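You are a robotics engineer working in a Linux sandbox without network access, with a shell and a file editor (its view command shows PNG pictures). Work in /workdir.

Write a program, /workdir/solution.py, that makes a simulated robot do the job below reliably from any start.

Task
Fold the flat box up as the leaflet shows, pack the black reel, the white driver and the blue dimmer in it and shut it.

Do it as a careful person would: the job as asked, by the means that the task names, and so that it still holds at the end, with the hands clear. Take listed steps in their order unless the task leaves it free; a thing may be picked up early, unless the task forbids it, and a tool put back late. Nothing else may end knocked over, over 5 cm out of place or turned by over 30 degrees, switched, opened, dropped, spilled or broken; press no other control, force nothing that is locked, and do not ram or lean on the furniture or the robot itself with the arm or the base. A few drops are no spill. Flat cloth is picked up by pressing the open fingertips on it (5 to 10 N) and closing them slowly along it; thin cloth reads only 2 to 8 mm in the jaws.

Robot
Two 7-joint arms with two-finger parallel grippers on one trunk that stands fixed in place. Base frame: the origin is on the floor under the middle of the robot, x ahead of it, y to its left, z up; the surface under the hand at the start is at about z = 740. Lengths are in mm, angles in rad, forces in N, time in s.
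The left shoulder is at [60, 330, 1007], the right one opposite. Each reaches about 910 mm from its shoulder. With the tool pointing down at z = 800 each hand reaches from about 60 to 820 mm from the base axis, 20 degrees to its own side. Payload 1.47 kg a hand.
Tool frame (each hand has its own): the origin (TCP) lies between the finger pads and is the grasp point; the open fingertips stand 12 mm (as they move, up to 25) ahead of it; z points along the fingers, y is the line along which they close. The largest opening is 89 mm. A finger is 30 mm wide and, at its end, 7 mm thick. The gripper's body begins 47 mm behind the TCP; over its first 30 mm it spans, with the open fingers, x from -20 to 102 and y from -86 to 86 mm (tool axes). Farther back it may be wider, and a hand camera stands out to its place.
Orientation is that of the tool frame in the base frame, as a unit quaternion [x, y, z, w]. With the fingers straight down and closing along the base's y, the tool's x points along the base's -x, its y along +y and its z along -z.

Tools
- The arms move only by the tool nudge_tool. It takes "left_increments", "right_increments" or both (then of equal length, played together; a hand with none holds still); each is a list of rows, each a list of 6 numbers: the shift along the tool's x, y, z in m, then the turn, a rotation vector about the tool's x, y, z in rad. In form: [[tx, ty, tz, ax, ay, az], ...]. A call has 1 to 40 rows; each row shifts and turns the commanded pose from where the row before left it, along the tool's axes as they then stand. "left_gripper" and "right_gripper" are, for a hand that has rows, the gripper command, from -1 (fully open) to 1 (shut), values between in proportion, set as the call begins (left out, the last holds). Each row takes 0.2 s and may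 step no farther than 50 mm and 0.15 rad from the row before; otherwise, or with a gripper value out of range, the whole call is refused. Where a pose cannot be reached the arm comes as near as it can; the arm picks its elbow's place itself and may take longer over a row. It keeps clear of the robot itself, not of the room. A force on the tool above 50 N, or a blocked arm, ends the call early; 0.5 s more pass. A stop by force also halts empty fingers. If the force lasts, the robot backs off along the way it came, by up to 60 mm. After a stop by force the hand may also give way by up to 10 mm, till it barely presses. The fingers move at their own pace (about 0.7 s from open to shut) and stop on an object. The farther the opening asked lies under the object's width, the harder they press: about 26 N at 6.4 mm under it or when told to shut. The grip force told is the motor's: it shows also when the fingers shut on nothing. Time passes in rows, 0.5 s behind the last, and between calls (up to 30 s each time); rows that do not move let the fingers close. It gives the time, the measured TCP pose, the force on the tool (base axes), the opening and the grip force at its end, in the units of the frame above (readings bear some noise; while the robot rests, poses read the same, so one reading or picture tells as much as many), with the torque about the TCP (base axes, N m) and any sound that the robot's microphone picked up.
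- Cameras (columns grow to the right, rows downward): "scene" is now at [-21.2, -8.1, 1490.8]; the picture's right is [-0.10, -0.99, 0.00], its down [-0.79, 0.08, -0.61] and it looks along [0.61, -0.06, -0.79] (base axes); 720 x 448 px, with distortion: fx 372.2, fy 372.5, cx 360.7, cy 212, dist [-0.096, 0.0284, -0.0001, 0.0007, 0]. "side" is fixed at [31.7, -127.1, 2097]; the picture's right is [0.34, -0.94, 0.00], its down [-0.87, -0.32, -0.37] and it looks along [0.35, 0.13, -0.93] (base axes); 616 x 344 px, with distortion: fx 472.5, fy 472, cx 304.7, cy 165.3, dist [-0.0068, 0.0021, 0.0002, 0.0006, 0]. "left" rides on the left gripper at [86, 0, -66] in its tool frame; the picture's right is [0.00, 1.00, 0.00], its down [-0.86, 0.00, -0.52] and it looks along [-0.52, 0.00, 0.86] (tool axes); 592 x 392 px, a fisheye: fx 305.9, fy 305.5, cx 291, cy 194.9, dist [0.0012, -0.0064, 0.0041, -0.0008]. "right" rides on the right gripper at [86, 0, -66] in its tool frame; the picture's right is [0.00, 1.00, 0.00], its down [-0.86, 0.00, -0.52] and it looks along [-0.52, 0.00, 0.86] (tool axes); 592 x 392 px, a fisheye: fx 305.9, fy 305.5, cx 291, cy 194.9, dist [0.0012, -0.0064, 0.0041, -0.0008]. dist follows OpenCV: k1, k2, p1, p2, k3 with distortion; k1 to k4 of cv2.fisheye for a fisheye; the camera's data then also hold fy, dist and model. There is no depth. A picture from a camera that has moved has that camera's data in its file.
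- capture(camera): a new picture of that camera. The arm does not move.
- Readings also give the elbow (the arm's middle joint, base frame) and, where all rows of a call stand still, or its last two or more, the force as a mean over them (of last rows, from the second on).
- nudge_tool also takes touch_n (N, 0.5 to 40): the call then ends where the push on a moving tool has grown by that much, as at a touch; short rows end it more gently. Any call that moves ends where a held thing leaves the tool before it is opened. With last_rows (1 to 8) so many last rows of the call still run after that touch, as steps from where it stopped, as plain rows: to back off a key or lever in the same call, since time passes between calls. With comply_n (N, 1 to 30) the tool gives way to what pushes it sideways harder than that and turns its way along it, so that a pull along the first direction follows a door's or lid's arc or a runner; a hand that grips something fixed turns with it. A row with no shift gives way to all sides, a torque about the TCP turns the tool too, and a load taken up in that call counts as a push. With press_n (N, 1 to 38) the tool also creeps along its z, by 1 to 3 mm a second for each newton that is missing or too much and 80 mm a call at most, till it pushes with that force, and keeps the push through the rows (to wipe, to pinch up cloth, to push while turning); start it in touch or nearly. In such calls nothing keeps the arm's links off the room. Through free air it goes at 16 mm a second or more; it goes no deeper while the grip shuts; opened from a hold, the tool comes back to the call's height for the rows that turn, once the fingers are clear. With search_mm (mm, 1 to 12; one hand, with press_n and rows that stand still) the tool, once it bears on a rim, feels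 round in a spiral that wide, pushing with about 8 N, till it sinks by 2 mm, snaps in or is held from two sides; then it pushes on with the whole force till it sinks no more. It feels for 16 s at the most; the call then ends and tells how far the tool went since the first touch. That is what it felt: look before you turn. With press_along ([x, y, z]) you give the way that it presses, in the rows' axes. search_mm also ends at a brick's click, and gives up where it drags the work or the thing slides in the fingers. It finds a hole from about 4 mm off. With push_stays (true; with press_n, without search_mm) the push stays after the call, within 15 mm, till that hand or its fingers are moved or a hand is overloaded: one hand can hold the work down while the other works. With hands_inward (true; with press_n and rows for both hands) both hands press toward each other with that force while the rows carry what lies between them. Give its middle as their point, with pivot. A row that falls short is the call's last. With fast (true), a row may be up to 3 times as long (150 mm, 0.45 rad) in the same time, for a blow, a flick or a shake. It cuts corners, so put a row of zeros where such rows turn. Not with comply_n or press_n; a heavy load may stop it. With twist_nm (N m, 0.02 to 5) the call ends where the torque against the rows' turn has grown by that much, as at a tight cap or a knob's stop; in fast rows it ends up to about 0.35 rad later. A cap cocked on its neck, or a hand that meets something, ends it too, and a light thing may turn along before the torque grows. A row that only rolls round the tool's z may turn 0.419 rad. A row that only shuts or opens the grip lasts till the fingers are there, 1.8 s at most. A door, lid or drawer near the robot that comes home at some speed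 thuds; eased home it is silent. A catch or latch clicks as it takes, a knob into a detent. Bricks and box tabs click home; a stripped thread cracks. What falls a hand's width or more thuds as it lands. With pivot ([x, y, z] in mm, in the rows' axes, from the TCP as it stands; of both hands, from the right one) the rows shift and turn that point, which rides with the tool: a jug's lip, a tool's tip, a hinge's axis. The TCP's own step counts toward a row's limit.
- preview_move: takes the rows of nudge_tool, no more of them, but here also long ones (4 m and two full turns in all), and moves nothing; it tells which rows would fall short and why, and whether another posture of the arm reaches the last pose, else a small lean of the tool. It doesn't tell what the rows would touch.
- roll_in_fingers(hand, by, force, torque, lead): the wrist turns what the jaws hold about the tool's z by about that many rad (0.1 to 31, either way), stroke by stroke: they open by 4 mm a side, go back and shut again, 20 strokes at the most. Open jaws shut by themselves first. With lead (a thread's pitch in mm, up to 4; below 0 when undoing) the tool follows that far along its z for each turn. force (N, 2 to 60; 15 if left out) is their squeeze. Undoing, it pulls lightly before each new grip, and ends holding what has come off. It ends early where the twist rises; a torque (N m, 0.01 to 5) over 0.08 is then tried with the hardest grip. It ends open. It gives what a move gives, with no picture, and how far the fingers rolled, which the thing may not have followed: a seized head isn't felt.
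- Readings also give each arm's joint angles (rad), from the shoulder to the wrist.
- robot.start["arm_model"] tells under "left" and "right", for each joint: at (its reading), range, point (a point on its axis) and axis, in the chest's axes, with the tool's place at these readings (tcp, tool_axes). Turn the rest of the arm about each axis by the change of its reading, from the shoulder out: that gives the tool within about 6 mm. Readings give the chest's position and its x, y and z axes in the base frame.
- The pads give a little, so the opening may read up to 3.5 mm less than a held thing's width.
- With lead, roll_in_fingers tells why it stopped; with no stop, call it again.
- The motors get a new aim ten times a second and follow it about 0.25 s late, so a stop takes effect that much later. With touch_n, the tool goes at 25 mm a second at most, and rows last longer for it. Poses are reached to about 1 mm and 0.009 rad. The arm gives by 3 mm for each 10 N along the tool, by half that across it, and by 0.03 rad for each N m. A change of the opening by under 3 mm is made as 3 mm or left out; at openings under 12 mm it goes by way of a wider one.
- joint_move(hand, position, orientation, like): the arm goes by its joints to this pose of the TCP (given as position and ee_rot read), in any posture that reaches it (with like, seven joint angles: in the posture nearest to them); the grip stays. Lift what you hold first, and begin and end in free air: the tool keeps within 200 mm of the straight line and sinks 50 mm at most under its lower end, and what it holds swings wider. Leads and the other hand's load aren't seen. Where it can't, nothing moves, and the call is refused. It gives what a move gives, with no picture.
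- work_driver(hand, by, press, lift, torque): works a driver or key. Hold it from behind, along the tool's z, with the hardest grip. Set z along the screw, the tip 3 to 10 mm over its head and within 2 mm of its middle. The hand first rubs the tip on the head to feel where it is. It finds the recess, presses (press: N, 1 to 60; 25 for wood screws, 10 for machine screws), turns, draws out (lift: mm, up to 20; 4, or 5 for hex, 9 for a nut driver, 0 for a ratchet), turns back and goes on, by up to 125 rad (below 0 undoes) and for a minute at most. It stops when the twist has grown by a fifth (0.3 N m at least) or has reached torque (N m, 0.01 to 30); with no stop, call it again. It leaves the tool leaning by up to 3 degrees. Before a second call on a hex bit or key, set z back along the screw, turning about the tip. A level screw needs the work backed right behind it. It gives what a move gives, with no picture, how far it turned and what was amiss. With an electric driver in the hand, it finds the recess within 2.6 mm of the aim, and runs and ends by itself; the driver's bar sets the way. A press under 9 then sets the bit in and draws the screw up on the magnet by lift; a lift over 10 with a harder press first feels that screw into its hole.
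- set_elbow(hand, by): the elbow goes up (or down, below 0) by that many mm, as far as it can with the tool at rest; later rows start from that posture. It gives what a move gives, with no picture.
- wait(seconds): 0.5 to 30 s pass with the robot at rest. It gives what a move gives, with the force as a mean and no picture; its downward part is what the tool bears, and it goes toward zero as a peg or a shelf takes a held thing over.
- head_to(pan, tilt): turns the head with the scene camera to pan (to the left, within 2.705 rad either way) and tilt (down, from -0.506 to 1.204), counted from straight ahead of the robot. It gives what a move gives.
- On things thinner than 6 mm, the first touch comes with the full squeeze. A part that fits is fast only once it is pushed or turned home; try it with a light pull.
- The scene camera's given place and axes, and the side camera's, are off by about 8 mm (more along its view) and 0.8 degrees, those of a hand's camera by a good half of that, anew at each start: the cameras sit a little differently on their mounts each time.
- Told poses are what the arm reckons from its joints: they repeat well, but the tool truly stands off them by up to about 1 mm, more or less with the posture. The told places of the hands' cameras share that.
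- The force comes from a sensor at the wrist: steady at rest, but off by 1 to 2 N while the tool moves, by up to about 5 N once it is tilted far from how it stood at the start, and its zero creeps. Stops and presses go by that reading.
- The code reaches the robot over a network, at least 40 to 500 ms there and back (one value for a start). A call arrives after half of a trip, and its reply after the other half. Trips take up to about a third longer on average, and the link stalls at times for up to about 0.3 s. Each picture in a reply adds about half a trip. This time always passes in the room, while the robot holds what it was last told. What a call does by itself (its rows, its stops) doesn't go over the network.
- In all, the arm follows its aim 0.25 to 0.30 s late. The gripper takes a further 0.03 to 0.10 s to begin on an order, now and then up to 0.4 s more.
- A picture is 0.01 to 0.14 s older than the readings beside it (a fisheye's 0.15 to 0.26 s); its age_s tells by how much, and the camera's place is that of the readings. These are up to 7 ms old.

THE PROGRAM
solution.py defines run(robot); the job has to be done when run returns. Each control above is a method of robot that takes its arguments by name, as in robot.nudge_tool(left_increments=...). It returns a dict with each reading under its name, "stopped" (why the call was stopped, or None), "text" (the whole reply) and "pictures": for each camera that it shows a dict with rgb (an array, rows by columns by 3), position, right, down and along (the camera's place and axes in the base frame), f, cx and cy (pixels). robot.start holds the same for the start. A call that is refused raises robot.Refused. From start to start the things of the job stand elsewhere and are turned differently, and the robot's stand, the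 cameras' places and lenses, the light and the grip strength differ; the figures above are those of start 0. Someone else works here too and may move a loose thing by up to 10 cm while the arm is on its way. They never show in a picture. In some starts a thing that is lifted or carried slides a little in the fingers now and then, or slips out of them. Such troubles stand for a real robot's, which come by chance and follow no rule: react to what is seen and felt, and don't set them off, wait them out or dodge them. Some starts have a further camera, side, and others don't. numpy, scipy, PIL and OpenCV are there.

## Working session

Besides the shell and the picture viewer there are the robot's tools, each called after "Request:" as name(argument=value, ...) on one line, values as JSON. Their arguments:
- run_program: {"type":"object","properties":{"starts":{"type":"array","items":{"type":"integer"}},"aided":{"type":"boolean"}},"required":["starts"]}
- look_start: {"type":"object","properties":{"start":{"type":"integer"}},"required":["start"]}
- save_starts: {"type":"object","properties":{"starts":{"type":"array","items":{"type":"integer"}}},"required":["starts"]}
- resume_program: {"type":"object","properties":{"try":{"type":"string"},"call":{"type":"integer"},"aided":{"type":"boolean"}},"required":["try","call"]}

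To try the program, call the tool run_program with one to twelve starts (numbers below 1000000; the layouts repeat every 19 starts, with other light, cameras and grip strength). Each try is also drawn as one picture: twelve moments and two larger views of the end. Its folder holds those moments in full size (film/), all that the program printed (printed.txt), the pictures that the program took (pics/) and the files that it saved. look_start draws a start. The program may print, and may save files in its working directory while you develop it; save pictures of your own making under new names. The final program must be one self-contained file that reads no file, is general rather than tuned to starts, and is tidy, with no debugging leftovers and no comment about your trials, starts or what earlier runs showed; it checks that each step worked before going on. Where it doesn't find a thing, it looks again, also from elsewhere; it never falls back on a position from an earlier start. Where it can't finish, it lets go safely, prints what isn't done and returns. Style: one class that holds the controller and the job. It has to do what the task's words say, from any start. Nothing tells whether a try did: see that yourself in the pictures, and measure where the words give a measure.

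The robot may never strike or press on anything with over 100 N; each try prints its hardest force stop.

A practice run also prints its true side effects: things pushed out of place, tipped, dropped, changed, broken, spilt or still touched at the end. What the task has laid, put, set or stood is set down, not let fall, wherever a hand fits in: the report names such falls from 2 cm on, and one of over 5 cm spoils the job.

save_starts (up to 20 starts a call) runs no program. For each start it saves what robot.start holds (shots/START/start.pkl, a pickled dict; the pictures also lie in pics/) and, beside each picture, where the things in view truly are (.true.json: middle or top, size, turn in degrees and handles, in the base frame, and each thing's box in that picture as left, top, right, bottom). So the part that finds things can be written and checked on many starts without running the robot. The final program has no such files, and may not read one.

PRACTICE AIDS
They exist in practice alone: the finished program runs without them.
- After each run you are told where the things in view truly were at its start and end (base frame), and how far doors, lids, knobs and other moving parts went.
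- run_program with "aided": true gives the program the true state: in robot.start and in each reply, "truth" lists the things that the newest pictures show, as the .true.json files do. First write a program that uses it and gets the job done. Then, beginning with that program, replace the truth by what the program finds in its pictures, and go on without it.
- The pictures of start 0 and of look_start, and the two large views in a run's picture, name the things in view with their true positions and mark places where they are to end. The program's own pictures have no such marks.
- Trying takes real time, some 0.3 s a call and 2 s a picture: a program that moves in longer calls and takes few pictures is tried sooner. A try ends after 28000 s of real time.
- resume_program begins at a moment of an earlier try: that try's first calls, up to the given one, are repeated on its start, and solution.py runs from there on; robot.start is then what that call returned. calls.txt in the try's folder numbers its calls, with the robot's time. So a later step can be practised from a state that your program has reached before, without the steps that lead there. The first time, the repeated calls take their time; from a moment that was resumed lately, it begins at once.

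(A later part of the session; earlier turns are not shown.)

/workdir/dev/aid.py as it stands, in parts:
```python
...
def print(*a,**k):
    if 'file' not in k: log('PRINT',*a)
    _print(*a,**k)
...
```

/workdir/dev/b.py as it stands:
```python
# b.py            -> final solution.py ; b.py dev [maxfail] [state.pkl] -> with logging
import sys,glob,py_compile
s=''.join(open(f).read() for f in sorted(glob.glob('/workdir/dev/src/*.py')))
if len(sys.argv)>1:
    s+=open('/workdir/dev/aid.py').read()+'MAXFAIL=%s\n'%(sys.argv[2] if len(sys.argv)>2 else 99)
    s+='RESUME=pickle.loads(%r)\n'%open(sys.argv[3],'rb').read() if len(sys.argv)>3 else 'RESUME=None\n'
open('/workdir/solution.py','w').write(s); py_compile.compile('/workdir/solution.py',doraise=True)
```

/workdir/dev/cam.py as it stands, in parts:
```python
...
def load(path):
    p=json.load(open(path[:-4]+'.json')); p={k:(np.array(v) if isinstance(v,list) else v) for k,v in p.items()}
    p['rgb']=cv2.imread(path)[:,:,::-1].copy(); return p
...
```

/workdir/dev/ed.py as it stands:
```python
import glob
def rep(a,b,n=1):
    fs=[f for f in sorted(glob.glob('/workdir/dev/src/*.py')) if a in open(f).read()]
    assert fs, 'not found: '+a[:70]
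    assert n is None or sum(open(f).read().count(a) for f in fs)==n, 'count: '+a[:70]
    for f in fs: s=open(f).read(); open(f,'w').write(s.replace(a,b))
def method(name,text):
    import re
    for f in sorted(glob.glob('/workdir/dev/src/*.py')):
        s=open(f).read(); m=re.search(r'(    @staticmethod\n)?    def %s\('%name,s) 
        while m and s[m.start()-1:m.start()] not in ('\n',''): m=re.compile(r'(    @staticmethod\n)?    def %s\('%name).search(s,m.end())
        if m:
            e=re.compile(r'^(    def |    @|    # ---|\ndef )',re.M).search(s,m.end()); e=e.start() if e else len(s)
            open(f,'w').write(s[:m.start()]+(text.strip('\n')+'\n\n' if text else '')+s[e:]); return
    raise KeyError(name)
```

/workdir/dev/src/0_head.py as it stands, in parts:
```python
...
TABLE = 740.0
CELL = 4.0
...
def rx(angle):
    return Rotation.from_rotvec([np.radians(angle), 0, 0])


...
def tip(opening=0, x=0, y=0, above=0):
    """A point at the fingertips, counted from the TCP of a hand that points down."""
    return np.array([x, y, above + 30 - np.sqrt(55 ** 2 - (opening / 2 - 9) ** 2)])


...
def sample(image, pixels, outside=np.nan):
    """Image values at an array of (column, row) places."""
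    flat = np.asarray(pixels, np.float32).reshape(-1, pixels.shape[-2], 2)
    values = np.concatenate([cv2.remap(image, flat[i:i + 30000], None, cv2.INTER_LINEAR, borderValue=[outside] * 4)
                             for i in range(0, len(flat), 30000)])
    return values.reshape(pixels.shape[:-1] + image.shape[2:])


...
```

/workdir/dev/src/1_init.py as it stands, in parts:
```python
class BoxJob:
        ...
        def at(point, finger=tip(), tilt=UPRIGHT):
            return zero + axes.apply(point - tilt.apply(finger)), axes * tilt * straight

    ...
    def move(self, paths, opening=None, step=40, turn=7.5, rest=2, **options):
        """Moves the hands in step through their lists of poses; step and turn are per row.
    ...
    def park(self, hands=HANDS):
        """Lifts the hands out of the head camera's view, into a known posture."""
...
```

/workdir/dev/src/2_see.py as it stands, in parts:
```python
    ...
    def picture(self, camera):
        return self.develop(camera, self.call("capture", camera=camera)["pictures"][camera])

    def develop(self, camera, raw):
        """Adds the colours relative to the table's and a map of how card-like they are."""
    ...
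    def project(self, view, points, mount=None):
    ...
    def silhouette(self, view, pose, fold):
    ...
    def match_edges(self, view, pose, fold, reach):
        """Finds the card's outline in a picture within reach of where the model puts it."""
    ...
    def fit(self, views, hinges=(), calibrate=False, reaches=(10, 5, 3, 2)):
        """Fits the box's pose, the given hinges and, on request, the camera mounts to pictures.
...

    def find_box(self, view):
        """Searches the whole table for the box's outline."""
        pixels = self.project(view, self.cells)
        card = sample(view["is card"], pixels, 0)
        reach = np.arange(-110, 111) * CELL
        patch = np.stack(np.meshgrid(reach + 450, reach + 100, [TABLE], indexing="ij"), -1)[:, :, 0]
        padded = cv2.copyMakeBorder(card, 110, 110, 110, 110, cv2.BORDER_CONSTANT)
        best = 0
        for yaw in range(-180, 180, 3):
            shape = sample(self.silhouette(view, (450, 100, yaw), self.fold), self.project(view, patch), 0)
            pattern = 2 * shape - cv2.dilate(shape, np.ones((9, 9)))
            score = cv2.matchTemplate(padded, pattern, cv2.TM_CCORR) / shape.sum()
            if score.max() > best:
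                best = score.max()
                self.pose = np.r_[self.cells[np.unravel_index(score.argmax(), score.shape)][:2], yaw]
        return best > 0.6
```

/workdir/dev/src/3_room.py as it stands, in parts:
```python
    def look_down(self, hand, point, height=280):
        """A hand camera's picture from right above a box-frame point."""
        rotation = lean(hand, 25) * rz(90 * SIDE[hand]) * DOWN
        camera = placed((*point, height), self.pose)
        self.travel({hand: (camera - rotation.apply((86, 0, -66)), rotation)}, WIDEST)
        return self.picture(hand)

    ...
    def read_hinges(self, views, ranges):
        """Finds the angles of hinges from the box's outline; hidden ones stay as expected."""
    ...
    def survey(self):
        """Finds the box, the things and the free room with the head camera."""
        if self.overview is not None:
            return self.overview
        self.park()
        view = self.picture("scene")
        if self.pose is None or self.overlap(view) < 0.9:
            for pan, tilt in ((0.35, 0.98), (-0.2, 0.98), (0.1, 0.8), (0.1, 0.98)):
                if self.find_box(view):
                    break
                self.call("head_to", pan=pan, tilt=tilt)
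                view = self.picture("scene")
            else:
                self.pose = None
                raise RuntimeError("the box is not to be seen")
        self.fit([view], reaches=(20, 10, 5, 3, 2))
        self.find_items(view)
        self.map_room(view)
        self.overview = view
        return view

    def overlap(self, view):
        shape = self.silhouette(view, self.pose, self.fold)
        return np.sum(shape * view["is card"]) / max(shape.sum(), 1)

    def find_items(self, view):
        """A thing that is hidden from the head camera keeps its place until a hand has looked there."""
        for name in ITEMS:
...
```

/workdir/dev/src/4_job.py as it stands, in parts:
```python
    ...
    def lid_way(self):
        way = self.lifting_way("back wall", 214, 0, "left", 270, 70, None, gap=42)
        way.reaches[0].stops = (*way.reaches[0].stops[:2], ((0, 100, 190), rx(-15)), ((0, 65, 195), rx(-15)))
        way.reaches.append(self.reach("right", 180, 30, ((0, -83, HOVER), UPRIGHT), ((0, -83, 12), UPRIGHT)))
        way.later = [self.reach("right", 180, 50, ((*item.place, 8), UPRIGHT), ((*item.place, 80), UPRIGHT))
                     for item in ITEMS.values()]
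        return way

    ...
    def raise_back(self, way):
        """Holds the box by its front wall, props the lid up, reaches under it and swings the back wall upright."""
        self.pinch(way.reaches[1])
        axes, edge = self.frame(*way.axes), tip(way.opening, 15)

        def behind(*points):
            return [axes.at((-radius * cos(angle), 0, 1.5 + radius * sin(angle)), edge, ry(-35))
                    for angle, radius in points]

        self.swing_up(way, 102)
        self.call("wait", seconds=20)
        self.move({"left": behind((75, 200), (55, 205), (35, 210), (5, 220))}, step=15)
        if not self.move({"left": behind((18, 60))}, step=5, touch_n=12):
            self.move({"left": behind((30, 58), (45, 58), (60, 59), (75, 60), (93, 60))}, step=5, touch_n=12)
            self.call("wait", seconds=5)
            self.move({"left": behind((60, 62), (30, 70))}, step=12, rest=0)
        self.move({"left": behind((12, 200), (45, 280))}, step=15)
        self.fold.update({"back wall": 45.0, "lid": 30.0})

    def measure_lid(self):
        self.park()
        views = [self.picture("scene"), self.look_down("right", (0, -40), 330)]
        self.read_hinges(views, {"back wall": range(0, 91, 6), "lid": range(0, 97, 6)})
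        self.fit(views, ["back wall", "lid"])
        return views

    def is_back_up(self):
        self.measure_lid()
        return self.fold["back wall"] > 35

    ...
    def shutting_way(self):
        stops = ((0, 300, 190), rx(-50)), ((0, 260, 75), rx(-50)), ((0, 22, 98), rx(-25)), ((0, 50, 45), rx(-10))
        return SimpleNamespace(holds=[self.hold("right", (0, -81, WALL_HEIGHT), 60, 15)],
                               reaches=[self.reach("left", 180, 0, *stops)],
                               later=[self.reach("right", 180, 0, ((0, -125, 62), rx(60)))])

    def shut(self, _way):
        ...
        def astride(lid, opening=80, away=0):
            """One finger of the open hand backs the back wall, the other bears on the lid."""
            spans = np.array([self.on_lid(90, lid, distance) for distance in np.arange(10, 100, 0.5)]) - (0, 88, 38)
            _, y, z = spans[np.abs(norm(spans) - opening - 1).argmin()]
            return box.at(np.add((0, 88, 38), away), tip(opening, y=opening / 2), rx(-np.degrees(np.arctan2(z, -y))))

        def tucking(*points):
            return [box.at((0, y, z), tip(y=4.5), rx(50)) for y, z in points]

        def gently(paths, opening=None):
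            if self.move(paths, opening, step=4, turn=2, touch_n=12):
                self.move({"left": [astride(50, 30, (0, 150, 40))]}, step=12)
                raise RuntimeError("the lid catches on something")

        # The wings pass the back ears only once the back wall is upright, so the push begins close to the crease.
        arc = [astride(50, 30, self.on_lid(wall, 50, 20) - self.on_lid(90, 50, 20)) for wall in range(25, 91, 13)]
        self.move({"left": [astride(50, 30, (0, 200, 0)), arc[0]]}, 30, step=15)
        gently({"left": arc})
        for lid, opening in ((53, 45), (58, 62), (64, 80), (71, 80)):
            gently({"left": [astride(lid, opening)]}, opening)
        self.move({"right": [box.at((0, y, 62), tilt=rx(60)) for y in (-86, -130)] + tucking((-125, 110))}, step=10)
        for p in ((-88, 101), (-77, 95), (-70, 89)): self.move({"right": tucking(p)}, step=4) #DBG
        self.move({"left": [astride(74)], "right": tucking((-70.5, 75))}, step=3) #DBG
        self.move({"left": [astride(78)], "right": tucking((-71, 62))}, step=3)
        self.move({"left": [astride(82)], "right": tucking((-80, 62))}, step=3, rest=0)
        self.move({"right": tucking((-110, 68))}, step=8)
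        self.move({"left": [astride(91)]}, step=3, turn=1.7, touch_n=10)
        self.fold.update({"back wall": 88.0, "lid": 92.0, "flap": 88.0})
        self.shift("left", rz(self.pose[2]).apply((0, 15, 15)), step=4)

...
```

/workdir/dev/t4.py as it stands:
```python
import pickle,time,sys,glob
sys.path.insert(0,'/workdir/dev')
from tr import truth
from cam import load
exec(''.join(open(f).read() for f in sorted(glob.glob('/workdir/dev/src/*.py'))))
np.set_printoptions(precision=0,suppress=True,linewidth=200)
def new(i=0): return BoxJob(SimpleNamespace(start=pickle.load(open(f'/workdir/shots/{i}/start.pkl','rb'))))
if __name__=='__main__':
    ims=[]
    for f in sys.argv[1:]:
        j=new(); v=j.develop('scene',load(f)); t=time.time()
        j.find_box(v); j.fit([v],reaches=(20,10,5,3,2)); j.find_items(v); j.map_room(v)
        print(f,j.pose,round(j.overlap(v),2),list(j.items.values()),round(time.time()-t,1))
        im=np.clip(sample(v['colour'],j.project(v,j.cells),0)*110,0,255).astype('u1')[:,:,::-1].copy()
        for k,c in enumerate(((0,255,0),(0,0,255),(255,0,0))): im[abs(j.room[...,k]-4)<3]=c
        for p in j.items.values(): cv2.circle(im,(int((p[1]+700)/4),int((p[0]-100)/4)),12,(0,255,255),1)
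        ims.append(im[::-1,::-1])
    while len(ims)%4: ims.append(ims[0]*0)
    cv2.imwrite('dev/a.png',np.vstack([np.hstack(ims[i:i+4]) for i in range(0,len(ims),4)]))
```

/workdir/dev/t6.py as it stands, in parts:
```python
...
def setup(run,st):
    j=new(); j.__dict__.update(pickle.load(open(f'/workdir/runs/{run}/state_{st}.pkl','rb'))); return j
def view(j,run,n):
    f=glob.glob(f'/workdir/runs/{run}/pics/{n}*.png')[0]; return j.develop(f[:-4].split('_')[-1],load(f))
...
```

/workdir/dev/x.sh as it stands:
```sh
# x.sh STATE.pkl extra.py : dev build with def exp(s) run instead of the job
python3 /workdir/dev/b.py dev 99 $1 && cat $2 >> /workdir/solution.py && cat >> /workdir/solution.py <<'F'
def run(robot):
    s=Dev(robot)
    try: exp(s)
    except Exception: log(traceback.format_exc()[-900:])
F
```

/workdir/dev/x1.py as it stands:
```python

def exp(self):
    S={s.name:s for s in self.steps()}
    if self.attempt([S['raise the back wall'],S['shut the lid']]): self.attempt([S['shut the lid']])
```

```bash
cd /workdir && grep -v '^ *J ' runs/041_start0/full.txt | sed -n '19,100p' | grep -v -E ' (track|press|travel|rise) ' | sed -E 's/ +/ /g; s/\[ /[/g' | cut -c1-150
```

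```text
17 swing_up L[-1.2 197. 168. ] F[-0.6 -0.2 0.9] w70.0 R[0.1 -83. 12. ] F[0.4 0.5 -0.5] w9.2 F=52 L=42 BW=33 [449. 107. -5.]
18 swing_up L[-1. 58.9 178.3] F[-0.2 -0.4 0.1] w70.0 R[-0. -83.4 12. ] F[0.5 0.7 -0.3] w9.2 L=57 BW=60
19 raise_back L[-1. 59. 178.3] F[-0.3 -0.3 0.1] w70.0 R[0.1 -83.4 12. ] F[0.4 0.6 -0.1] w9.2 [450. 107. -5.]
20 raise_back L[0.5 318.7 12.2] F[-1.2 0.4 -0.3] w70.0 R[0.1 -83.3 12. ] F[0.2 0.2 -0.3] w9.2 L=29 BW=27
21 raise_back L[0.3 157.3 11.8] F[-1. 0.4 -0.1] w70.0 R[0. -83.4 11.9] F[0.6 0.6 -0.4] w9.2 L=33 BW=34
22 raise_back L[0.5 96.5 53. ] F[-1. -2.4 -0.1] w70.0 R[0.2 -84.1 12.1] F[0.6 2.8 -0.6] w9.2 L=31 BW=88 [450. 106. -5.]
23 raise_back L[0.4 96.2 53. ] F[-1. -2. -0.4] w70.0 R[0.2 -84. 12.1] F[0.5 2.7 -0.4] w9.2 
24 raise_back L[0.1 159.7 27.4] F[-1.1 0.8 -0.2] w70.0 R[0.1 -83.3 12.3] F[0.7 0.4 0.1] w9.2 BW=44 [450. 107. -5.]
25 raise_back L[-0.9 298. 190.6] F[-1.2 0.5 -0.3] w70.0 R[0. -83.3 12.2] F[0.4 0.2 0.2] w9.2 
29 park 
30 measure_lid 
32 look_down 
0-32 wall FW87/89 WT85/88 IW95/92 BW44/43 L29/30 F44/52 NS90/91 NFE95/90 NBE89/93 NWg90/93 FS92/92 FFE92/90 FBE89/92 FWg94/96
34 survey 
34 at [450.8 107.9 -5.5] err [0.8 0.9 -0.5] margins [34.]
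38 TRACK [0.8 0.9 -0.5] [0.2 1.2 -0.2]
43 shut L[-0.7 145.8 26.8] F[-0.3 0.1 -0.5] w29.9 R[0.3 -80.2 55.4] F[1.2 0.8 -13.1] w0.0 
44 gently L[0.7 81.7 51.3] F[-0.5 -2.4 -0.6] w29.9 R[0.3 -80.1 55.4] F[0.9 0.8 -13.1] w0.0 L=43 BW=91
45 gently L[1. 74.1 56.6] F[-0.5 -1. -0.5] w44.9 R[0.3 -80.1 55.4] F[0.7 0.3 -13. ] w0.0 L=49
46 gently L[-0.6 64.9 58.4] F[1.4 -0.7 -1.2] w62.1 R[0.3 -80.2 55.4] F[0.5 0.5 -12.7] w0.0 L=57
47 gently L[-0.5 55.4 60.6] F[0.2 -0.3 -0.5] w80.4 R[0.3 -80.2 55.4] F[1. 0.8 -12.9] w0.0 L=63
48 gently L[0.4 52.7 57.3] F[0.7 -1.9 -0.9] w80.4 R[0.2 -80.4 55.5] F[0.9 0.9 -13. ] w0.0 L=70
49 shut L[0.5 52.6 56.9] F[0.5 -0.7 -0.5] w80.4 R[0.3 -127.9 106.7] F[0. -0.2 -0. ] w0.0 F=44 FW=89 [450. 106. -5.]
50 shut L[0.5 52.5 56.8] F[0.4 -0.4 -0. ] w80.4 R[0.1 -90.7 97.8] F[-0.1 0.1 -0.2] w0.0 F=47
51 shut L[0.7 53.1 56.6] F[0.7 -2.8 0.8] w80.4 R[0.1 -80.4 91.1] F[-0.4 2.2 -0.6] w0.0 F=65 L=72 BW=90 [450. 109. -5.]
52 shut L[0.9 54.6 56.5] F[0.5 -4.5 1.2] w81.3 R[1. -74.9 85.3] F[0.2 5. -1.8] w0.0 F=80 L=77 BW=86 FBE=91 NBE=91 [450. 108. -5.]
53 shut L[0.2 54.8 54.9] F[0.8 -6.1 1.1] w81.6 R[0.8 -75. 75.2] F[1.4 5.9 -8.1] w0.0 F=82 L=80 FBE=90 NBE=89 [450. 110. -5.]
54 shut L[1. 54.5 55.3] F[2.9 -7.5 -4. ] w81.6 R[3.8 -78.4 64.6] F[-0.1 10.5 -13. ] w0.0 F=83 FW=90
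55 shut L[1.8 51.9 57. ] F[5. -6. -11.5] w83.6 R[0.6 -83.5 59.3] F[-1.4 2.1 -2.6] w0.0 L=78 BW=88 FW=89 [451. 109. -5.]
 ! 56 ['stopped in row 3 (left hand): the held thing left the tool; the commanded pose is now the measured one']
56 shut L[0.1 49.5 49.6] F[1.3 -0.1 -0.4] w78.9 R[-0.8 -100.9 61.5] F[0.1 0.2 -0.1] w0.0 F=52 L=82 BW=90 NBE=90 [449. 106. -5.]
57 shut L[0.3 49.9 50.3] F[1.1 -0.3 -0. ] w78.9 R[-0.9 -100.9 61.5] F[-0.1 0.2 0.1] w0.0 
58 shut L[0.3 49.8 50.2] F[1.3 -0.6 -0.2] w78.9 R[-0.4 -113. 64.1] F[-0.2 0.3 -0. ] w0.0 
59 shut L[0.9 46.9 48.1] F[4.3 0.6 -6.8] w80.1 R[-0.6 -112.9 64.2] F[-0.1 0.2 -0.1] w0.0 F=32 L=87 [449. 105. -5.]
60 shut L[0.2 63.5 59.5] F[1.4 -0.6 0.5] w78.9 R[-0.5 -112.8 64.2] F[0.1 0.2 -0.1] w0.0 F=41 L=82 BW=86 [449. 108. -5.]
64 is_shut 
65 measure_lid 
67 look_down 
32-67 lid FAILED BW52/51 L51/52 F40/41 NBE89/89 FBE89/90
```

```bash
cd /workdir && cat > /tmp/e.py <<'E'
exec(open('/workdir/dev/ed.py').read())
rep('''tip(y=4.5), rx(50)) for y, z in points]''','''tip(50, y=-25), rx(50)) for y, z in points]''')
rep('''        self.move({"right": [box.at((0, y, 62), tilt=rx(60)) for y in (-86, -130)] + tucking((-125, 110))}, step=10)
        for p in ((-88, 101), (-77, 95), (-70, 89)): self.move({"right": tucking(p)}, step=4) #DBG
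        self.move({"left": [astride(74)], "right": tucking((-70.5, 75))}, step=3) #DBG
        self.move({"left": [astride(78)], "right": tucking((-71, 62))}, step=3)
        self.move({"left": [astride(82)], "right": tucking((-80, 62))}, step=3, rest=0)
        self.move({"right": tucking((-110, 68))}, step=8)
''','''        self.move({"right": [box.at((0, y, 62), tilt=rx(60)) for y in (-86, -140)]}, step=10, rest=0)
        self.move({"right": tucking((-170, 70), (-140, 115), (-93, 115))}, 50, step=12)
        for p in ((-93, 94), (-87, 85), (-78, 79), (-68, 77)): self.move({"right": tucking(p)}, step=4) #DBG
        self.move({"left": [astride(74)], "right": tucking((-68.5, 67))}, step=3) #DBG
        self.move({"left": [astride(78)], "right": tucking((-69, 56))}, step=3)
        self.move({"left": [astride(81)], "right": tucking((-80, 61))}, step=3, rest=0)
        self.move({"right": tucking((-140, 70))}, step=8)
''')
E
python3 /tmp/e.py; sh dev/x.sh runs/036_start0/state_340.pkl dev/x1.py
cat > dev/g.sh <<'E'
# g.sh RUN regex : compact lines of full.txt
grep -E "$2" /workdir/runs/$1*/full.txt | sed -E 's/^.*full.txt://; s/ +/ /g; s/\[ /[/g' | cut -c1-160
E
cat > dev/t7.py <<'E'
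from t6 import *
import time
def two(j,v):
    sh=j.silhouette(v,j.pose,j.fold); ring=cv2.dilate(sh,np.ones((17,17)))-cv2.dilate(sh,np.ones((3,3)))
    return round(float((sh*v['is card']).sum()/sh.sum()),2), round(float((ring*v['is card']).sum()/ring.sum()),2)
for run,st,P in (('039_start0',29,(417,419,421)),('040_start0',39,(428,430,469)),('040_start0',0,(391,))):
    j=setup(run,st)
    for n in P: v=view(j,run,n); print(run,n,two(j,v),len(j.match_edges(v,j.pose,j.fold,2)[0]))
E
cd dev && python3 t7.py
```

```text
039_start0 417 (0.91, 0.23) 251
039_start0 419 (0.96, 0.32) 56
039_start0 421 (0.91, 0.23) 251
040_start0 428 (0.94, 0.04) 551
040_start0 430 (0.97, 0.03) 171
040_start0 469 (0.66, 0.11) 132
040_start0 391 (0.96, 0.04) 581
```

Request:
resume_program(try="036_start0", call=340, aided=true)

```text
start 0: the program ran to its end; ended at 1019 s after 67 calls; force stops 0; side effects: none; picture: runs/042_start0/film.png
truly, at the start (base frame, mm): flat box middle [503.0, 103.0, 741.0], turned 34.0 degrees; black reel middle [529.0, -162.0, 748.0], turned -102.0 degrees; flat box inside top [503.0, 105.0, 743.0], turned 34.0 degrees; white driver middle [731.0, -273.0, 749.0], turned 161.0 degrees; blue dimmer middle [632.0, -182.0, 749.0], turned -84.0 degrees; flat box back wall middle [442.0, 196.0, 741.0], turned to -0.0 degrees (shut 90.0, open 0.0); flat box left back ear middle [354.0, 136.0, 741.0], turned to 0.0 degrees (shut 90.0, open 0.0); flat box left side middle [415.0, 44.0, 741.0], turned to 0.0 degrees (shut 90.0, open 0.0); flat box right back ear middle [530.0, 254.0, 741.0], turned to 0.0 degrees (shut 90.0, open 0.0); flat box right side middle [592.0, 162.0, 741.0], turned to -0.0 degrees (shut 90.0, open 0.0);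 flat box lid middle [383.0, 284.0, 741.0], turned to -0.0 degrees (shut 90.0, open 0.0); flat box left lid wing middle [301.0, 233.0, 741.0], turned to 0.0 degrees (shut 90.0, open 0.0); flat box front wall middle [565.0, 11.0, 741.0], turned to -0.0 degrees (shut 90.0, open 0.0); flat box left front ear middle [478.0, -49.0, 741.0], turned to -0.0 degrees (shut 90.0, open 0.0); flat box right lid wing middle [461.0, 340.0, 741.0], turned to 0.0 degrees (shut 90.0, open 0.0); flat box wall top middle [581.0, -12.0, 741.0], turned to -0.0 degrees (shut 90.0, open 0.0)
truly, at the end (base frame, mm): flat box middle [450.0, 105.0, 741.0], turned -5.0 degrees; black reel middle [529.0, -162.0, 748.0], turned -102.0 degrees; flat box inside top [450.0, 107.0, 743.0], turned -5.0 degrees; white driver middle [731.0, -273.0, 749.0], turned 161.0 degrees; blue dimmer middle [632.0, -182.0, 749.0], turned -84.0 degrees; flat box wall top middle [443.0, 22.0, 791.0], turned to 87.6 degrees (shut 90.0, open 0.0); flat box lid flap middle [444.0, 30.0, 769.0], turned to 86.6 degrees (shut 90.0, open 0.0); flat box lid middle [451.0, 112.0, 790.0], turned to 93.1 degrees (shut 90.0, open 0.0); flat box inner wall middle [444.0, 26.0, 767.0], turned to 91.6 degrees (shut 90.0, open 0.0); flat box front wall middle [443.0, 19.0, 766.0], turned to 89.4 degrees (shut 90.0, open 0.0); flat box right lid wing middle [526.0, 103.0, 771.0], turned to 95.1 degrees (shut 90.0, open 0.0); flat box left lid wing middle [375.0, 115.0, 771.0], turned to 92.4 degrees (shut 90.0, open 0.0); flat box right side middle [531.0, 98.0, 766.0], turned to 91.5 degrees (shut 90.0, open 0.0); flat box left side middle [369.0, 112.0, 766.0], turned to 90.9 degrees (shut 90.0, open 0.0); flat box back wall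 middle [458.0, 192.0, 766.0], turned to 87.5 degrees (shut 90.0, open 0.0); flat box right back ear middle [510.0, 184.0, 765.0], turned to 89.5 degrees (shut 90.0, open 0.0)
truly, parts that move: flat box back wall turns from 90 (shut) to 0 (open) degrees: -0 at the start, -0 to 90.6 on the way, 87.5 at the end; flat box left back ear turns from 90 (shut) to 0 (open) degrees: 0 at the start, 0 to 92.9 on the way, 89.5 at the end; flat box left side turns from 90 (shut) to 0 (open) degrees: 0 at the start, 0 to 90.9 on the way, 90.9 at the end; flat box right back ear turns from 90 (shut) to 0 (open) degrees: 0 at the start, 0 to 91.9 on the way, 89.5 at the end; flat box right side turns from 90 (shut) to 0 (open) degrees: -0 at the start, -0 to 91.5 on the way, 91.5 at the end; flat box lid turns from 90 (shut) to 0 (open) degrees: -0 at the start, -0 to 93.1 on the way, 93.1 at the end; flat box left lid wing turns from 90 (shut) to 0 (open) degrees: 0 at the start, 0 to 92.8 on the way, 92.4 at the end; flat box front wall turns from 90 (shut) to 0 (open) degrees: -0 at the start, -0 to 90.5 on the way, 89.4 at the end
```

```bash
cd /workdir && sh dev/g.sh 042 'shut|gently|^[0-9]+-|PRINT|swing'
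```

```text
17 swing_up L[0.5 196.3 167.8] F[-0.5 -0.2 0.3] w70.0 R[0.7 -83. 12.2] F[0.1 1.1 0.4] w9.2 F=52 L=44 BW=32 [451. 107. -5.]
18 swing_up L[0.1 58. 178.7] F[-0.5 -0.4 -0. ] w70.0 R[0.5 -82.8 11.9] F[0. 0.9 0.3] w9.2 L=57 BW=61 [450. 107. -5.]
0-32 wall FW87/89 WT85/87 IW95/92 BW44/43 L29/30 F44/52 NS90/91 NFE95/90 NBE89/93 NWg90/93 FS92/92 FFE92/90 FBE89/92 FWg94/96
43 shut L[-1.6 145.7 27.4] F[0. -0.2 0.4] w29.9 R[0. -79. 55.5] F[1.2 0.8 -14. ] w0.0 
44 gently L[0.6 81.1 51.8] F[-0.4 -1.5 -0.2] w29.9 R[0.1 -79. 55.5] F[0.9 0.7 -13.9] w0.0 L=43 BW=91
45 gently L[1.3 74.6 56.4] F[-0.4 -1.5 -0.4] w44.9 R[0.1 -79. 55.5] F[1.1 0.7 -14.1] w0.0 L=48
46 gently L[0.6 65.5 60.1] F[0.6 -1.3 -0.2] w62.1 R[0.1 -79. 55.5] F[1.1 0.6 -13.8] w0.0 L=55
47 gently L[0.5 55.8 62.1] F[0.4 -1.1 -0. ] w80.1 R[0.1 -79.1 55.5] F[1.3 0.7 -14. ] w0.0 L=62
48 gently L[0.4 53.1 57.3] F[-0.7 -1. -1.7] w80.4 R[0.1 -79.1 55.5] F[1. 0.7 -13.9] w0.0 L=69
49 shut L[0.3 52.7 56.8] F[1.3 -0.2 -0.3] w80.1 R[0.2 -139.8 62.3] F[-0.3 -0. 0.4] w0.0 F=43 FW=89
50 shut L[0.4 52.8 56.8] F[0.8 -0.5 -0.2] w80.1 R[-0.9 -76.3 134.1] F[-0.4 0.1 0.2] w49.6 
51 shut L[0.3 52.6 56.5] F[1. -0.2 0.7] w80.1 R[0.1 -77.4 113.3] F[-0.6 0.2 -0.2] w49.6 F=49 L=70
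52 shut L[0.4 53. 56.5] F[1.1 -1.1 1. ] w80.1 R[0.6 -71.4 103.8] F[-0.9 0.8 -0.5] w49.6 F=62 L=72 [451. 109. -5.]
53 shut L[0.7 53.3 56.4] F[1.2 -2.8 1.1] w80.4 R[0.7 -62.4 97.6] F[-0.9 2.7 -0.4] w50.0 F=83 L=73 BW=89
54 shut L[0.7 54.1 56.2] F[1.4 -3.8 1.4] w80.8 R[0.1 -52.8 95.7] F[-0.8 3.1 -0.5] w50.0 F=102 L=75 BW=87
55 shut L[0.6 52.7 54.5] F[1.3 -3.5 1. ] w80.8 R[-0.2 -53.1 86.1] F[-0.7 3.2 -0.2] w50.0 F=104 L=79 BW=86 FBE=91 NBE=91 [451. 107. -5.]
56 shut L[0.7 52.1 52.2] F[1. -4.2 1.1] w80.8 R[0.7 -53.4 76.9] F[0.2 4.1 -4.6] w50.0 F=106 L=82 [451. 108. -5.]
57 shut L[0.4 49.3 50.9] F[0.6 -0.4 -1. ] w80.4 R[0.2 -63.6 79.5] F[-0.4 -0.1 0.6] w49.6 F=91 L=84 FBE=90 [451. 105. -5.]
58 shut L[0. 49.5 50.5] F[0.8 0.2 -0.7] w80.4 R[0.8 -123.7 89.4] F[-0.2 0.1 0.4] w49.6 FBE=90 NBE=89 [450. 105. -5.]
59 shut L[0.4 49.2 44.7] F[1.3 -0.7 -0. ] w80.1 R[0.8 -123.5 89.4] F[-0.3 0.2 0.6] w49.6 F=87 L=93 BW=88
60 shut L[0.2 64.2 59.3] F[1.7 -0.2 1.4] w80.1 R[0.8 -123.5 89.4] F[-0.1 0.2 0.4] w49.6 
64 is_shut 
32-67 lid BW88/88 L91/93 F88/87 NBE89/90 FBE89/90
```

```bash
cd /workdir
cat > /tmp/e.py <<'E'
exec(open('/workdir/dev/ed.py').read())
rep('''        for p in ((-93, 94), (-87, 85), (-78, 79), (-68, 77)): self.move({"right": tucking(p)}, step=4) #DBG
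        self.move({"left": [astride(74)], "right": tucking((-68.5, 67))}, step=3) #DBG
''','''        self.move({"right": tucking((-93, 94), (-87, 85), (-78, 79), (-68, 77))}, step=4)
''')
rep('''(*way.reaches[0].stops[:2], ((0, 100, 190), rx(-15)), ((0, 65, 195), rx(-15)))''',
'''(*way.reaches[0].stops[:2], ((0, 58, 180), rx(-15)),
                                *(((0, y, z), rx(-35)) for y, z in ((267, 16), (97, 53), (280, 190))))''')
rep('''behind((75, 200), (55, 205), (35, 210), (5, 220))''','''behind((75, 200), (55, 205), (35, 205), (8, 170))''')
rep('''behind((12, 200), (45, 280))''','''behind((15, 160), (48, 268))''')
rep('''        stops = ((0, 300, 190), rx(-50)), ((0, 260, 75), rx(-50)), ((0, 22, 98), rx(-25)), ((0, 50, 45), rx(-10))
''','''        stops = [((0, y, z), rx(-tilt)) for y, z, tilt in ((280, 190, 50), (240, 51, 59), (81, 51, 59), (50, 45, 10))]
''')
rep('''reaches=[self.reach("left", 180, 0, *stops)],
                               later=[self.reach("right", 180, 0, ((0, -125, 62), rx(60)))])''','''reaches=[self.reach("left", 180, 30, *stops)],
                               later=[self.reach("right", 180, 0, ((0, -130, 62), rx(60)), ((0, -53, 77), rx(50)))])''')
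rep('''astride(50, 30, (0, 200, 0))''','''astride(50, 30, (0, 160, 0))''')
rep('''for y in (-86, -140)]}, step=10, rest=0)
        self.move({"right": tucking((-170, 70), (-140, 115), (-93, 115))}, 50, step=12)''','''for y in (-86, -130)]}, step=10, rest=0)
        self.move({"right": tucking((-155, 60), (-140, 115), (-93, 115))}, 50, step=12)''')
method('find_box','''    def find_box(self, view):
        """Searches the whole table for the box's outline, trying several angles of a lid that may be up."""
        x, y, yaw = (450, 100, 0) if self.pose is None else self.pose
        turns = range(-180, 180, 3) if self.pose is None else range(-42, 43, 3)
        lids = ((0, 0), (25, 30), (20, 50), (45, 30), (50, 50), (88, 92)) if self.fold["flap"] > 30 else [(0, 0)]
        card = cv2.copyMakeBorder(sample(view["is card"], self.project(view, self.cells), 0), *[110] * 4, cv2.BORDER_CONSTANT)
        reach = np.arange(-110, 111) * CELL
        patch = self.project(view, np.stack(np.meshgrid(reach + x, reach + y, [TABLE], indexing="ij"), -1)[:, :, 0])

        def match(turn, wall, lid):
            fold = {**self.fold, "back wall": wall, "lid": lid}
            shape = sample(self.silhouette(view, (x, y, yaw + turn), fold), patch, 0)
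            area = cv2.matchTemplate(card - 0.3, 2 * shape - cv2.dilate(shape, np.ones((9, 9))), cv2.TM_CCORR)
            cell = self.cells[np.unravel_index(area.argmax(), area.shape)]
            return area.max(), area.max() / shape.sum(), np.r_[cell[:2], yaw + turn], fold

        _, share, pose, fold = max((match(turn, *lid) for turn in turns for lid in lids), key=lambda found: found[0])
        if share > 0.45:
            self.pose, self.fold = pose, fold
        self.share=share #DBG
        return share > 0.45
''')
method('overlap','''    def overlap(self, view):
        """How much more card there is inside the box's expected outline than around it, from 0 to 1."""
        shape = self.silhouette(view, self.pose, self.fold)
        around = cv2.dilate(shape, np.ones((17, 17))) - cv2.dilate(shape, np.ones((3, 3)))
        return np.sum(view["is card"] * (shape / max(shape.sum(), 1) - around / max(around.sum(), 1)))
''')
rep('self.overlap(view) < 0.9','self.overlap(view) < 0.78')
method('measure_lid','''    def measure_lid(self):
        ranges = {"back wall": range(0, 91, 6), "lid": range(0, 97, 6)}
        self.park()
        view = self.picture("scene")
        self.read_hinges([view], ranges)
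        views = [view if self.overlap(view) > 0.78 else self.survey(), self.look_down("right", (0, -40), 330)]
        self.read_hinges(views, ranges)
        self.fit(views, list(ranges))
        return views
''')
E
python3 /tmp/e.py; python3 dev/b.py; cat dev/t4.py | head -40; cat > dev/t7.py <<'E'
from t6 import *
import time
for run,st,P,T in (('039_start0',29,(417,419),'443 32 -5 12/42'),('039_start0',29,(458,460),'428 -113 -5 17/42'),('040_start0',39,(469,471),'451 101 -5 50/44')):
    j=setup(run,st); V=[view(j,run,n) for n in P]; j.pose=np.array([450,107,-5.]); R={"back wall": range(0, 91, 6), "lid": range(0, 97, 6)}
    t=time.time(); j.read_hinges(V[:1],R); o=j.overlap(V[0]); j.find_box(V[0]); print(T,'|',round(o,2),round(j.share,2),j.pose,j.fold['back wall'],j.fold['lid'],end=' ')
    j.fit(V[:1],reaches=(20,10,5,3,2)); j.read_hinges(V,R); n=j.fit(V,list(R)); print(j.pose,round(j.fold['back wall']),round(j.fold['lid']),n,round(j.overlap(V[0]),2),round(time.time()-t))
E
cd dev; python3 t7.py
```

```text
import pickle,time,sys,glob
sys.path.insert(0,'/workdir/dev')
from tr import truth
from cam import load
exec(''.join(open(f).read() for f in sorted(glob.glob('/workdir/dev/src/*.py'))))
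np.set_printoptions(precision=0,suppress=True,linewidth=200)
def new(i=0): return BoxJob(SimpleNamespace(start=pickle.load(open(f'/workdir/shots/{i}/start.pkl','rb'))))
if __name__=='__main__':
    ims=[]
    for f in sys.argv[1:]:
        j=new(); v=j.develop('scene',load(f)); t=time.time()
        j.find_box(v); j.fit([v],reaches=(20,10,5,3,2)); j.find_items(v); j.map_room(v)
        print(f,j.pose,round(j.overlap(v),2),list(j.items.values()),round(time.time()-t,1))
        im=np.clip(sample(v['colour'],j.project(v,j.cells),0)*110,0,255).astype('u1')[:,:,::-1].copy()
        for k,c in enumerate(((0,255,0),(0,0,255),(255,0,0))): im[abs(j.room[...,k]-4)<3]=c
        for p in j.items.values(): cv2.circle(im,(int((p[1]+700)/4),int((p[0]-100)/4)),12,(0,255,255),1)
        ims.append(im[::-1,::-1])
    while len(ims)%4: ims.append(ims[0]*0)
    cv2.imwrite('dev/a.png',np.vstack([np.hstack(ims[i:i+4]) for i in range(0,len(ims),4)]))
443 32 -5 12/42 | 0.59 0.66 [444.  24.  -2.] 25 30 [444.5  32.5  -4.4] 10 46 595 0.86 7
428 -113 -5 17/42 | 0.22 0.63 [ 424. -128.   -5.] 20 50 [ 429.6 -111.7   -4.4] 13 49 489 0.78 7
451 101 -5 50/44 | 0.8 0.64 [452. 112.  -5.] 50 50 [452.1 101.7  -5. ] 50 45 642 0.83 7
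```

```bash
cd /workdir/dev && cat > t8.py <<'E'
from t4 import *
from multiprocessing import Pool
def one(f):
    j=new(); v=j.develop('scene',load(f)); ok=j.find_box(v)
    if ok: j.fit([v],reaches=(20,10,5,3,2))
    return '%s %.2f %s %.2f'%(f.split('/')[3],j.share,j.pose,j.overlap(v) if ok else 0)
F=[sorted(glob.glob(d+'/pics/*scene.png'))[1] for d in sorted(glob.glob('/workdir/runs/03[1-6]*')) if len(glob.glob(d+'/pics/00*scene.png'))>1]
print(*Pool(4).map(one,F),sep=' | ')
E
python3 t8.py; sed -i '/#DBG/d' src/*.py; nproc; cd ..; seq 0 18 | xargs -P4 -I{} sh -c 'python3 dev/t3.py {} | tr "\n" " " | cut -c1-330; echo'
```

```text
031_start7 0.72 [456.  18.   5.] 0.96 | 032_start0 0.74 [523.  90.  34.] 0.89 | 032_start1 0.72 [439. 157.  38.] 0.90 | 032_start2 0.75 [365.  73.  -9.] 0.98 | 032_start8 0.73 [477. 228.  22.] 0.92 | 034_start0 0.73 [521.  89.  33.] 0.89 | 034_start1 0.71 [439. 157.  38.] 0.90 | 034_start3 0.74 [591.   2.   3.] 0.97 | 034_start8 0.73 [477. 228.  22.] 0.92 | 036_start0 0.74 [521.  89.  33.] 0.89 | 036_start1 0.71 [439. 157.  38.] 0.90 | 036_start8 0.73 [477. 228.  22.] 0.92
2
0 ns:0 fs fbe nbe ->[479. 103. -12.] ffe nfe fw nw fw f ->[479.  79. -12.] bw l 25s 

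3 ns ->[489. -15.  -6.] fs fbe nbe ffe nfe fw nw ->[481. -15.   0.] fw f bw l 41s 

1 ns fs fbe nbe:3 [free 16] ->[401. 186.  -6.] ffe nfe ->[449. 186.   0.] fw ->[521.  42.  24.] nw fw f bw l 44s 

5 ns fs fbe nbe ffe:4 nfe:3 ->[447.  88.   6.] fw nw fw f bw l 11s 

4 ns:5 fs fbe nbe ->[425.  66.   0.] ffe nfe fw nw ->[385.  78.   6.] fw f bw l 27s 

2 ns:0 ->[329.  90.  18.] fs fbe ->[369.  66.  -6.] nbe:4 ffe nfe ->[393.  90.  -6.] fw nw ->[393.  90.  12.] fw f bw l 55s 

7 ns fs fbe nbe ->[433.  16.  -6.] ffe nfe fw nw fw f bw l 21s 

9 ns fs:3 fbe nbe:3 ffe nfe ->[464. 250.  -6.] fw ->[424. 142. -12.] nw fw f bw l 22s 

10 ns fs fbe nbe ->[405. 166. -12.] ffe nfe fw:4 nw fw f bw l:5 17s 

6 ns ->[424. 216. -24.] fs fbe nbe:3 ffe nfe ->[472. 204.  -6.] fw ->[424. 144.  -6.] nw fw f bw l 51s 

8 ->[517. 233.  24.] ns fs:1 ->[421. 293. -12.] fbe nbe:4 ->[421. 221. -18.] ffe:5 nfe ->[413. 269.   0.] fw ->[445. 137. -18.] nw ->[413. 137.   0.] fw f bw l 68s 

11 ->[389.  93. -18.] ns fs ->[413.  81.  12.] fbe nbe ffe nfe fw ->[485.  69.  18.] nw fw f bw l 44s 

13 ns fs:1 ->[442.  78.  24.] fbe nbe ->[442.  78.  -6.] ffe nfe fw nw fw f bw l 29s 

15 ns:0 fs fbe nbe ffe nfe fw ->[416.  -9.   0.] nw fw f bw l 15s 

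12 ->[478.  83.  12.] ns fs:1 ->[374.  11.   0.] fbe nbe ffe nfe fw ->[422.  11. -12.] nw ->[414.  11.   6.] fw f bw l 49s 

16 ->[534. 184. -18.] ns fs:5 fbe nbe ->[462. 124. -12.] ffe nfe fw nw fw f bw l 29s 

14 ->[497. 249.  -6.] ns fs fbe nbe:0 ->[425. 237. -30.] ffe nfe ->[401. 273.   0.] fw ->[433. 141. -12.] nw fw f bw l 40s 

17 ns fs fbe ->[502. 170.  30.] nbe ->[398. 182.  -6.] ffe nfe fw ->[446. 122. -12.] nw fw f bw l 28s 

18 ns ->[442. 196. -24.] fs fbe nbe:4 ffe nfe ->[418. 148. -12.] fw nw fw f bw l 28s 
```

```bash
cd /workdir && python3 dev/b.py dev 3 && cp -r dev/src dev/src_v2
```

```text
(no output)
```

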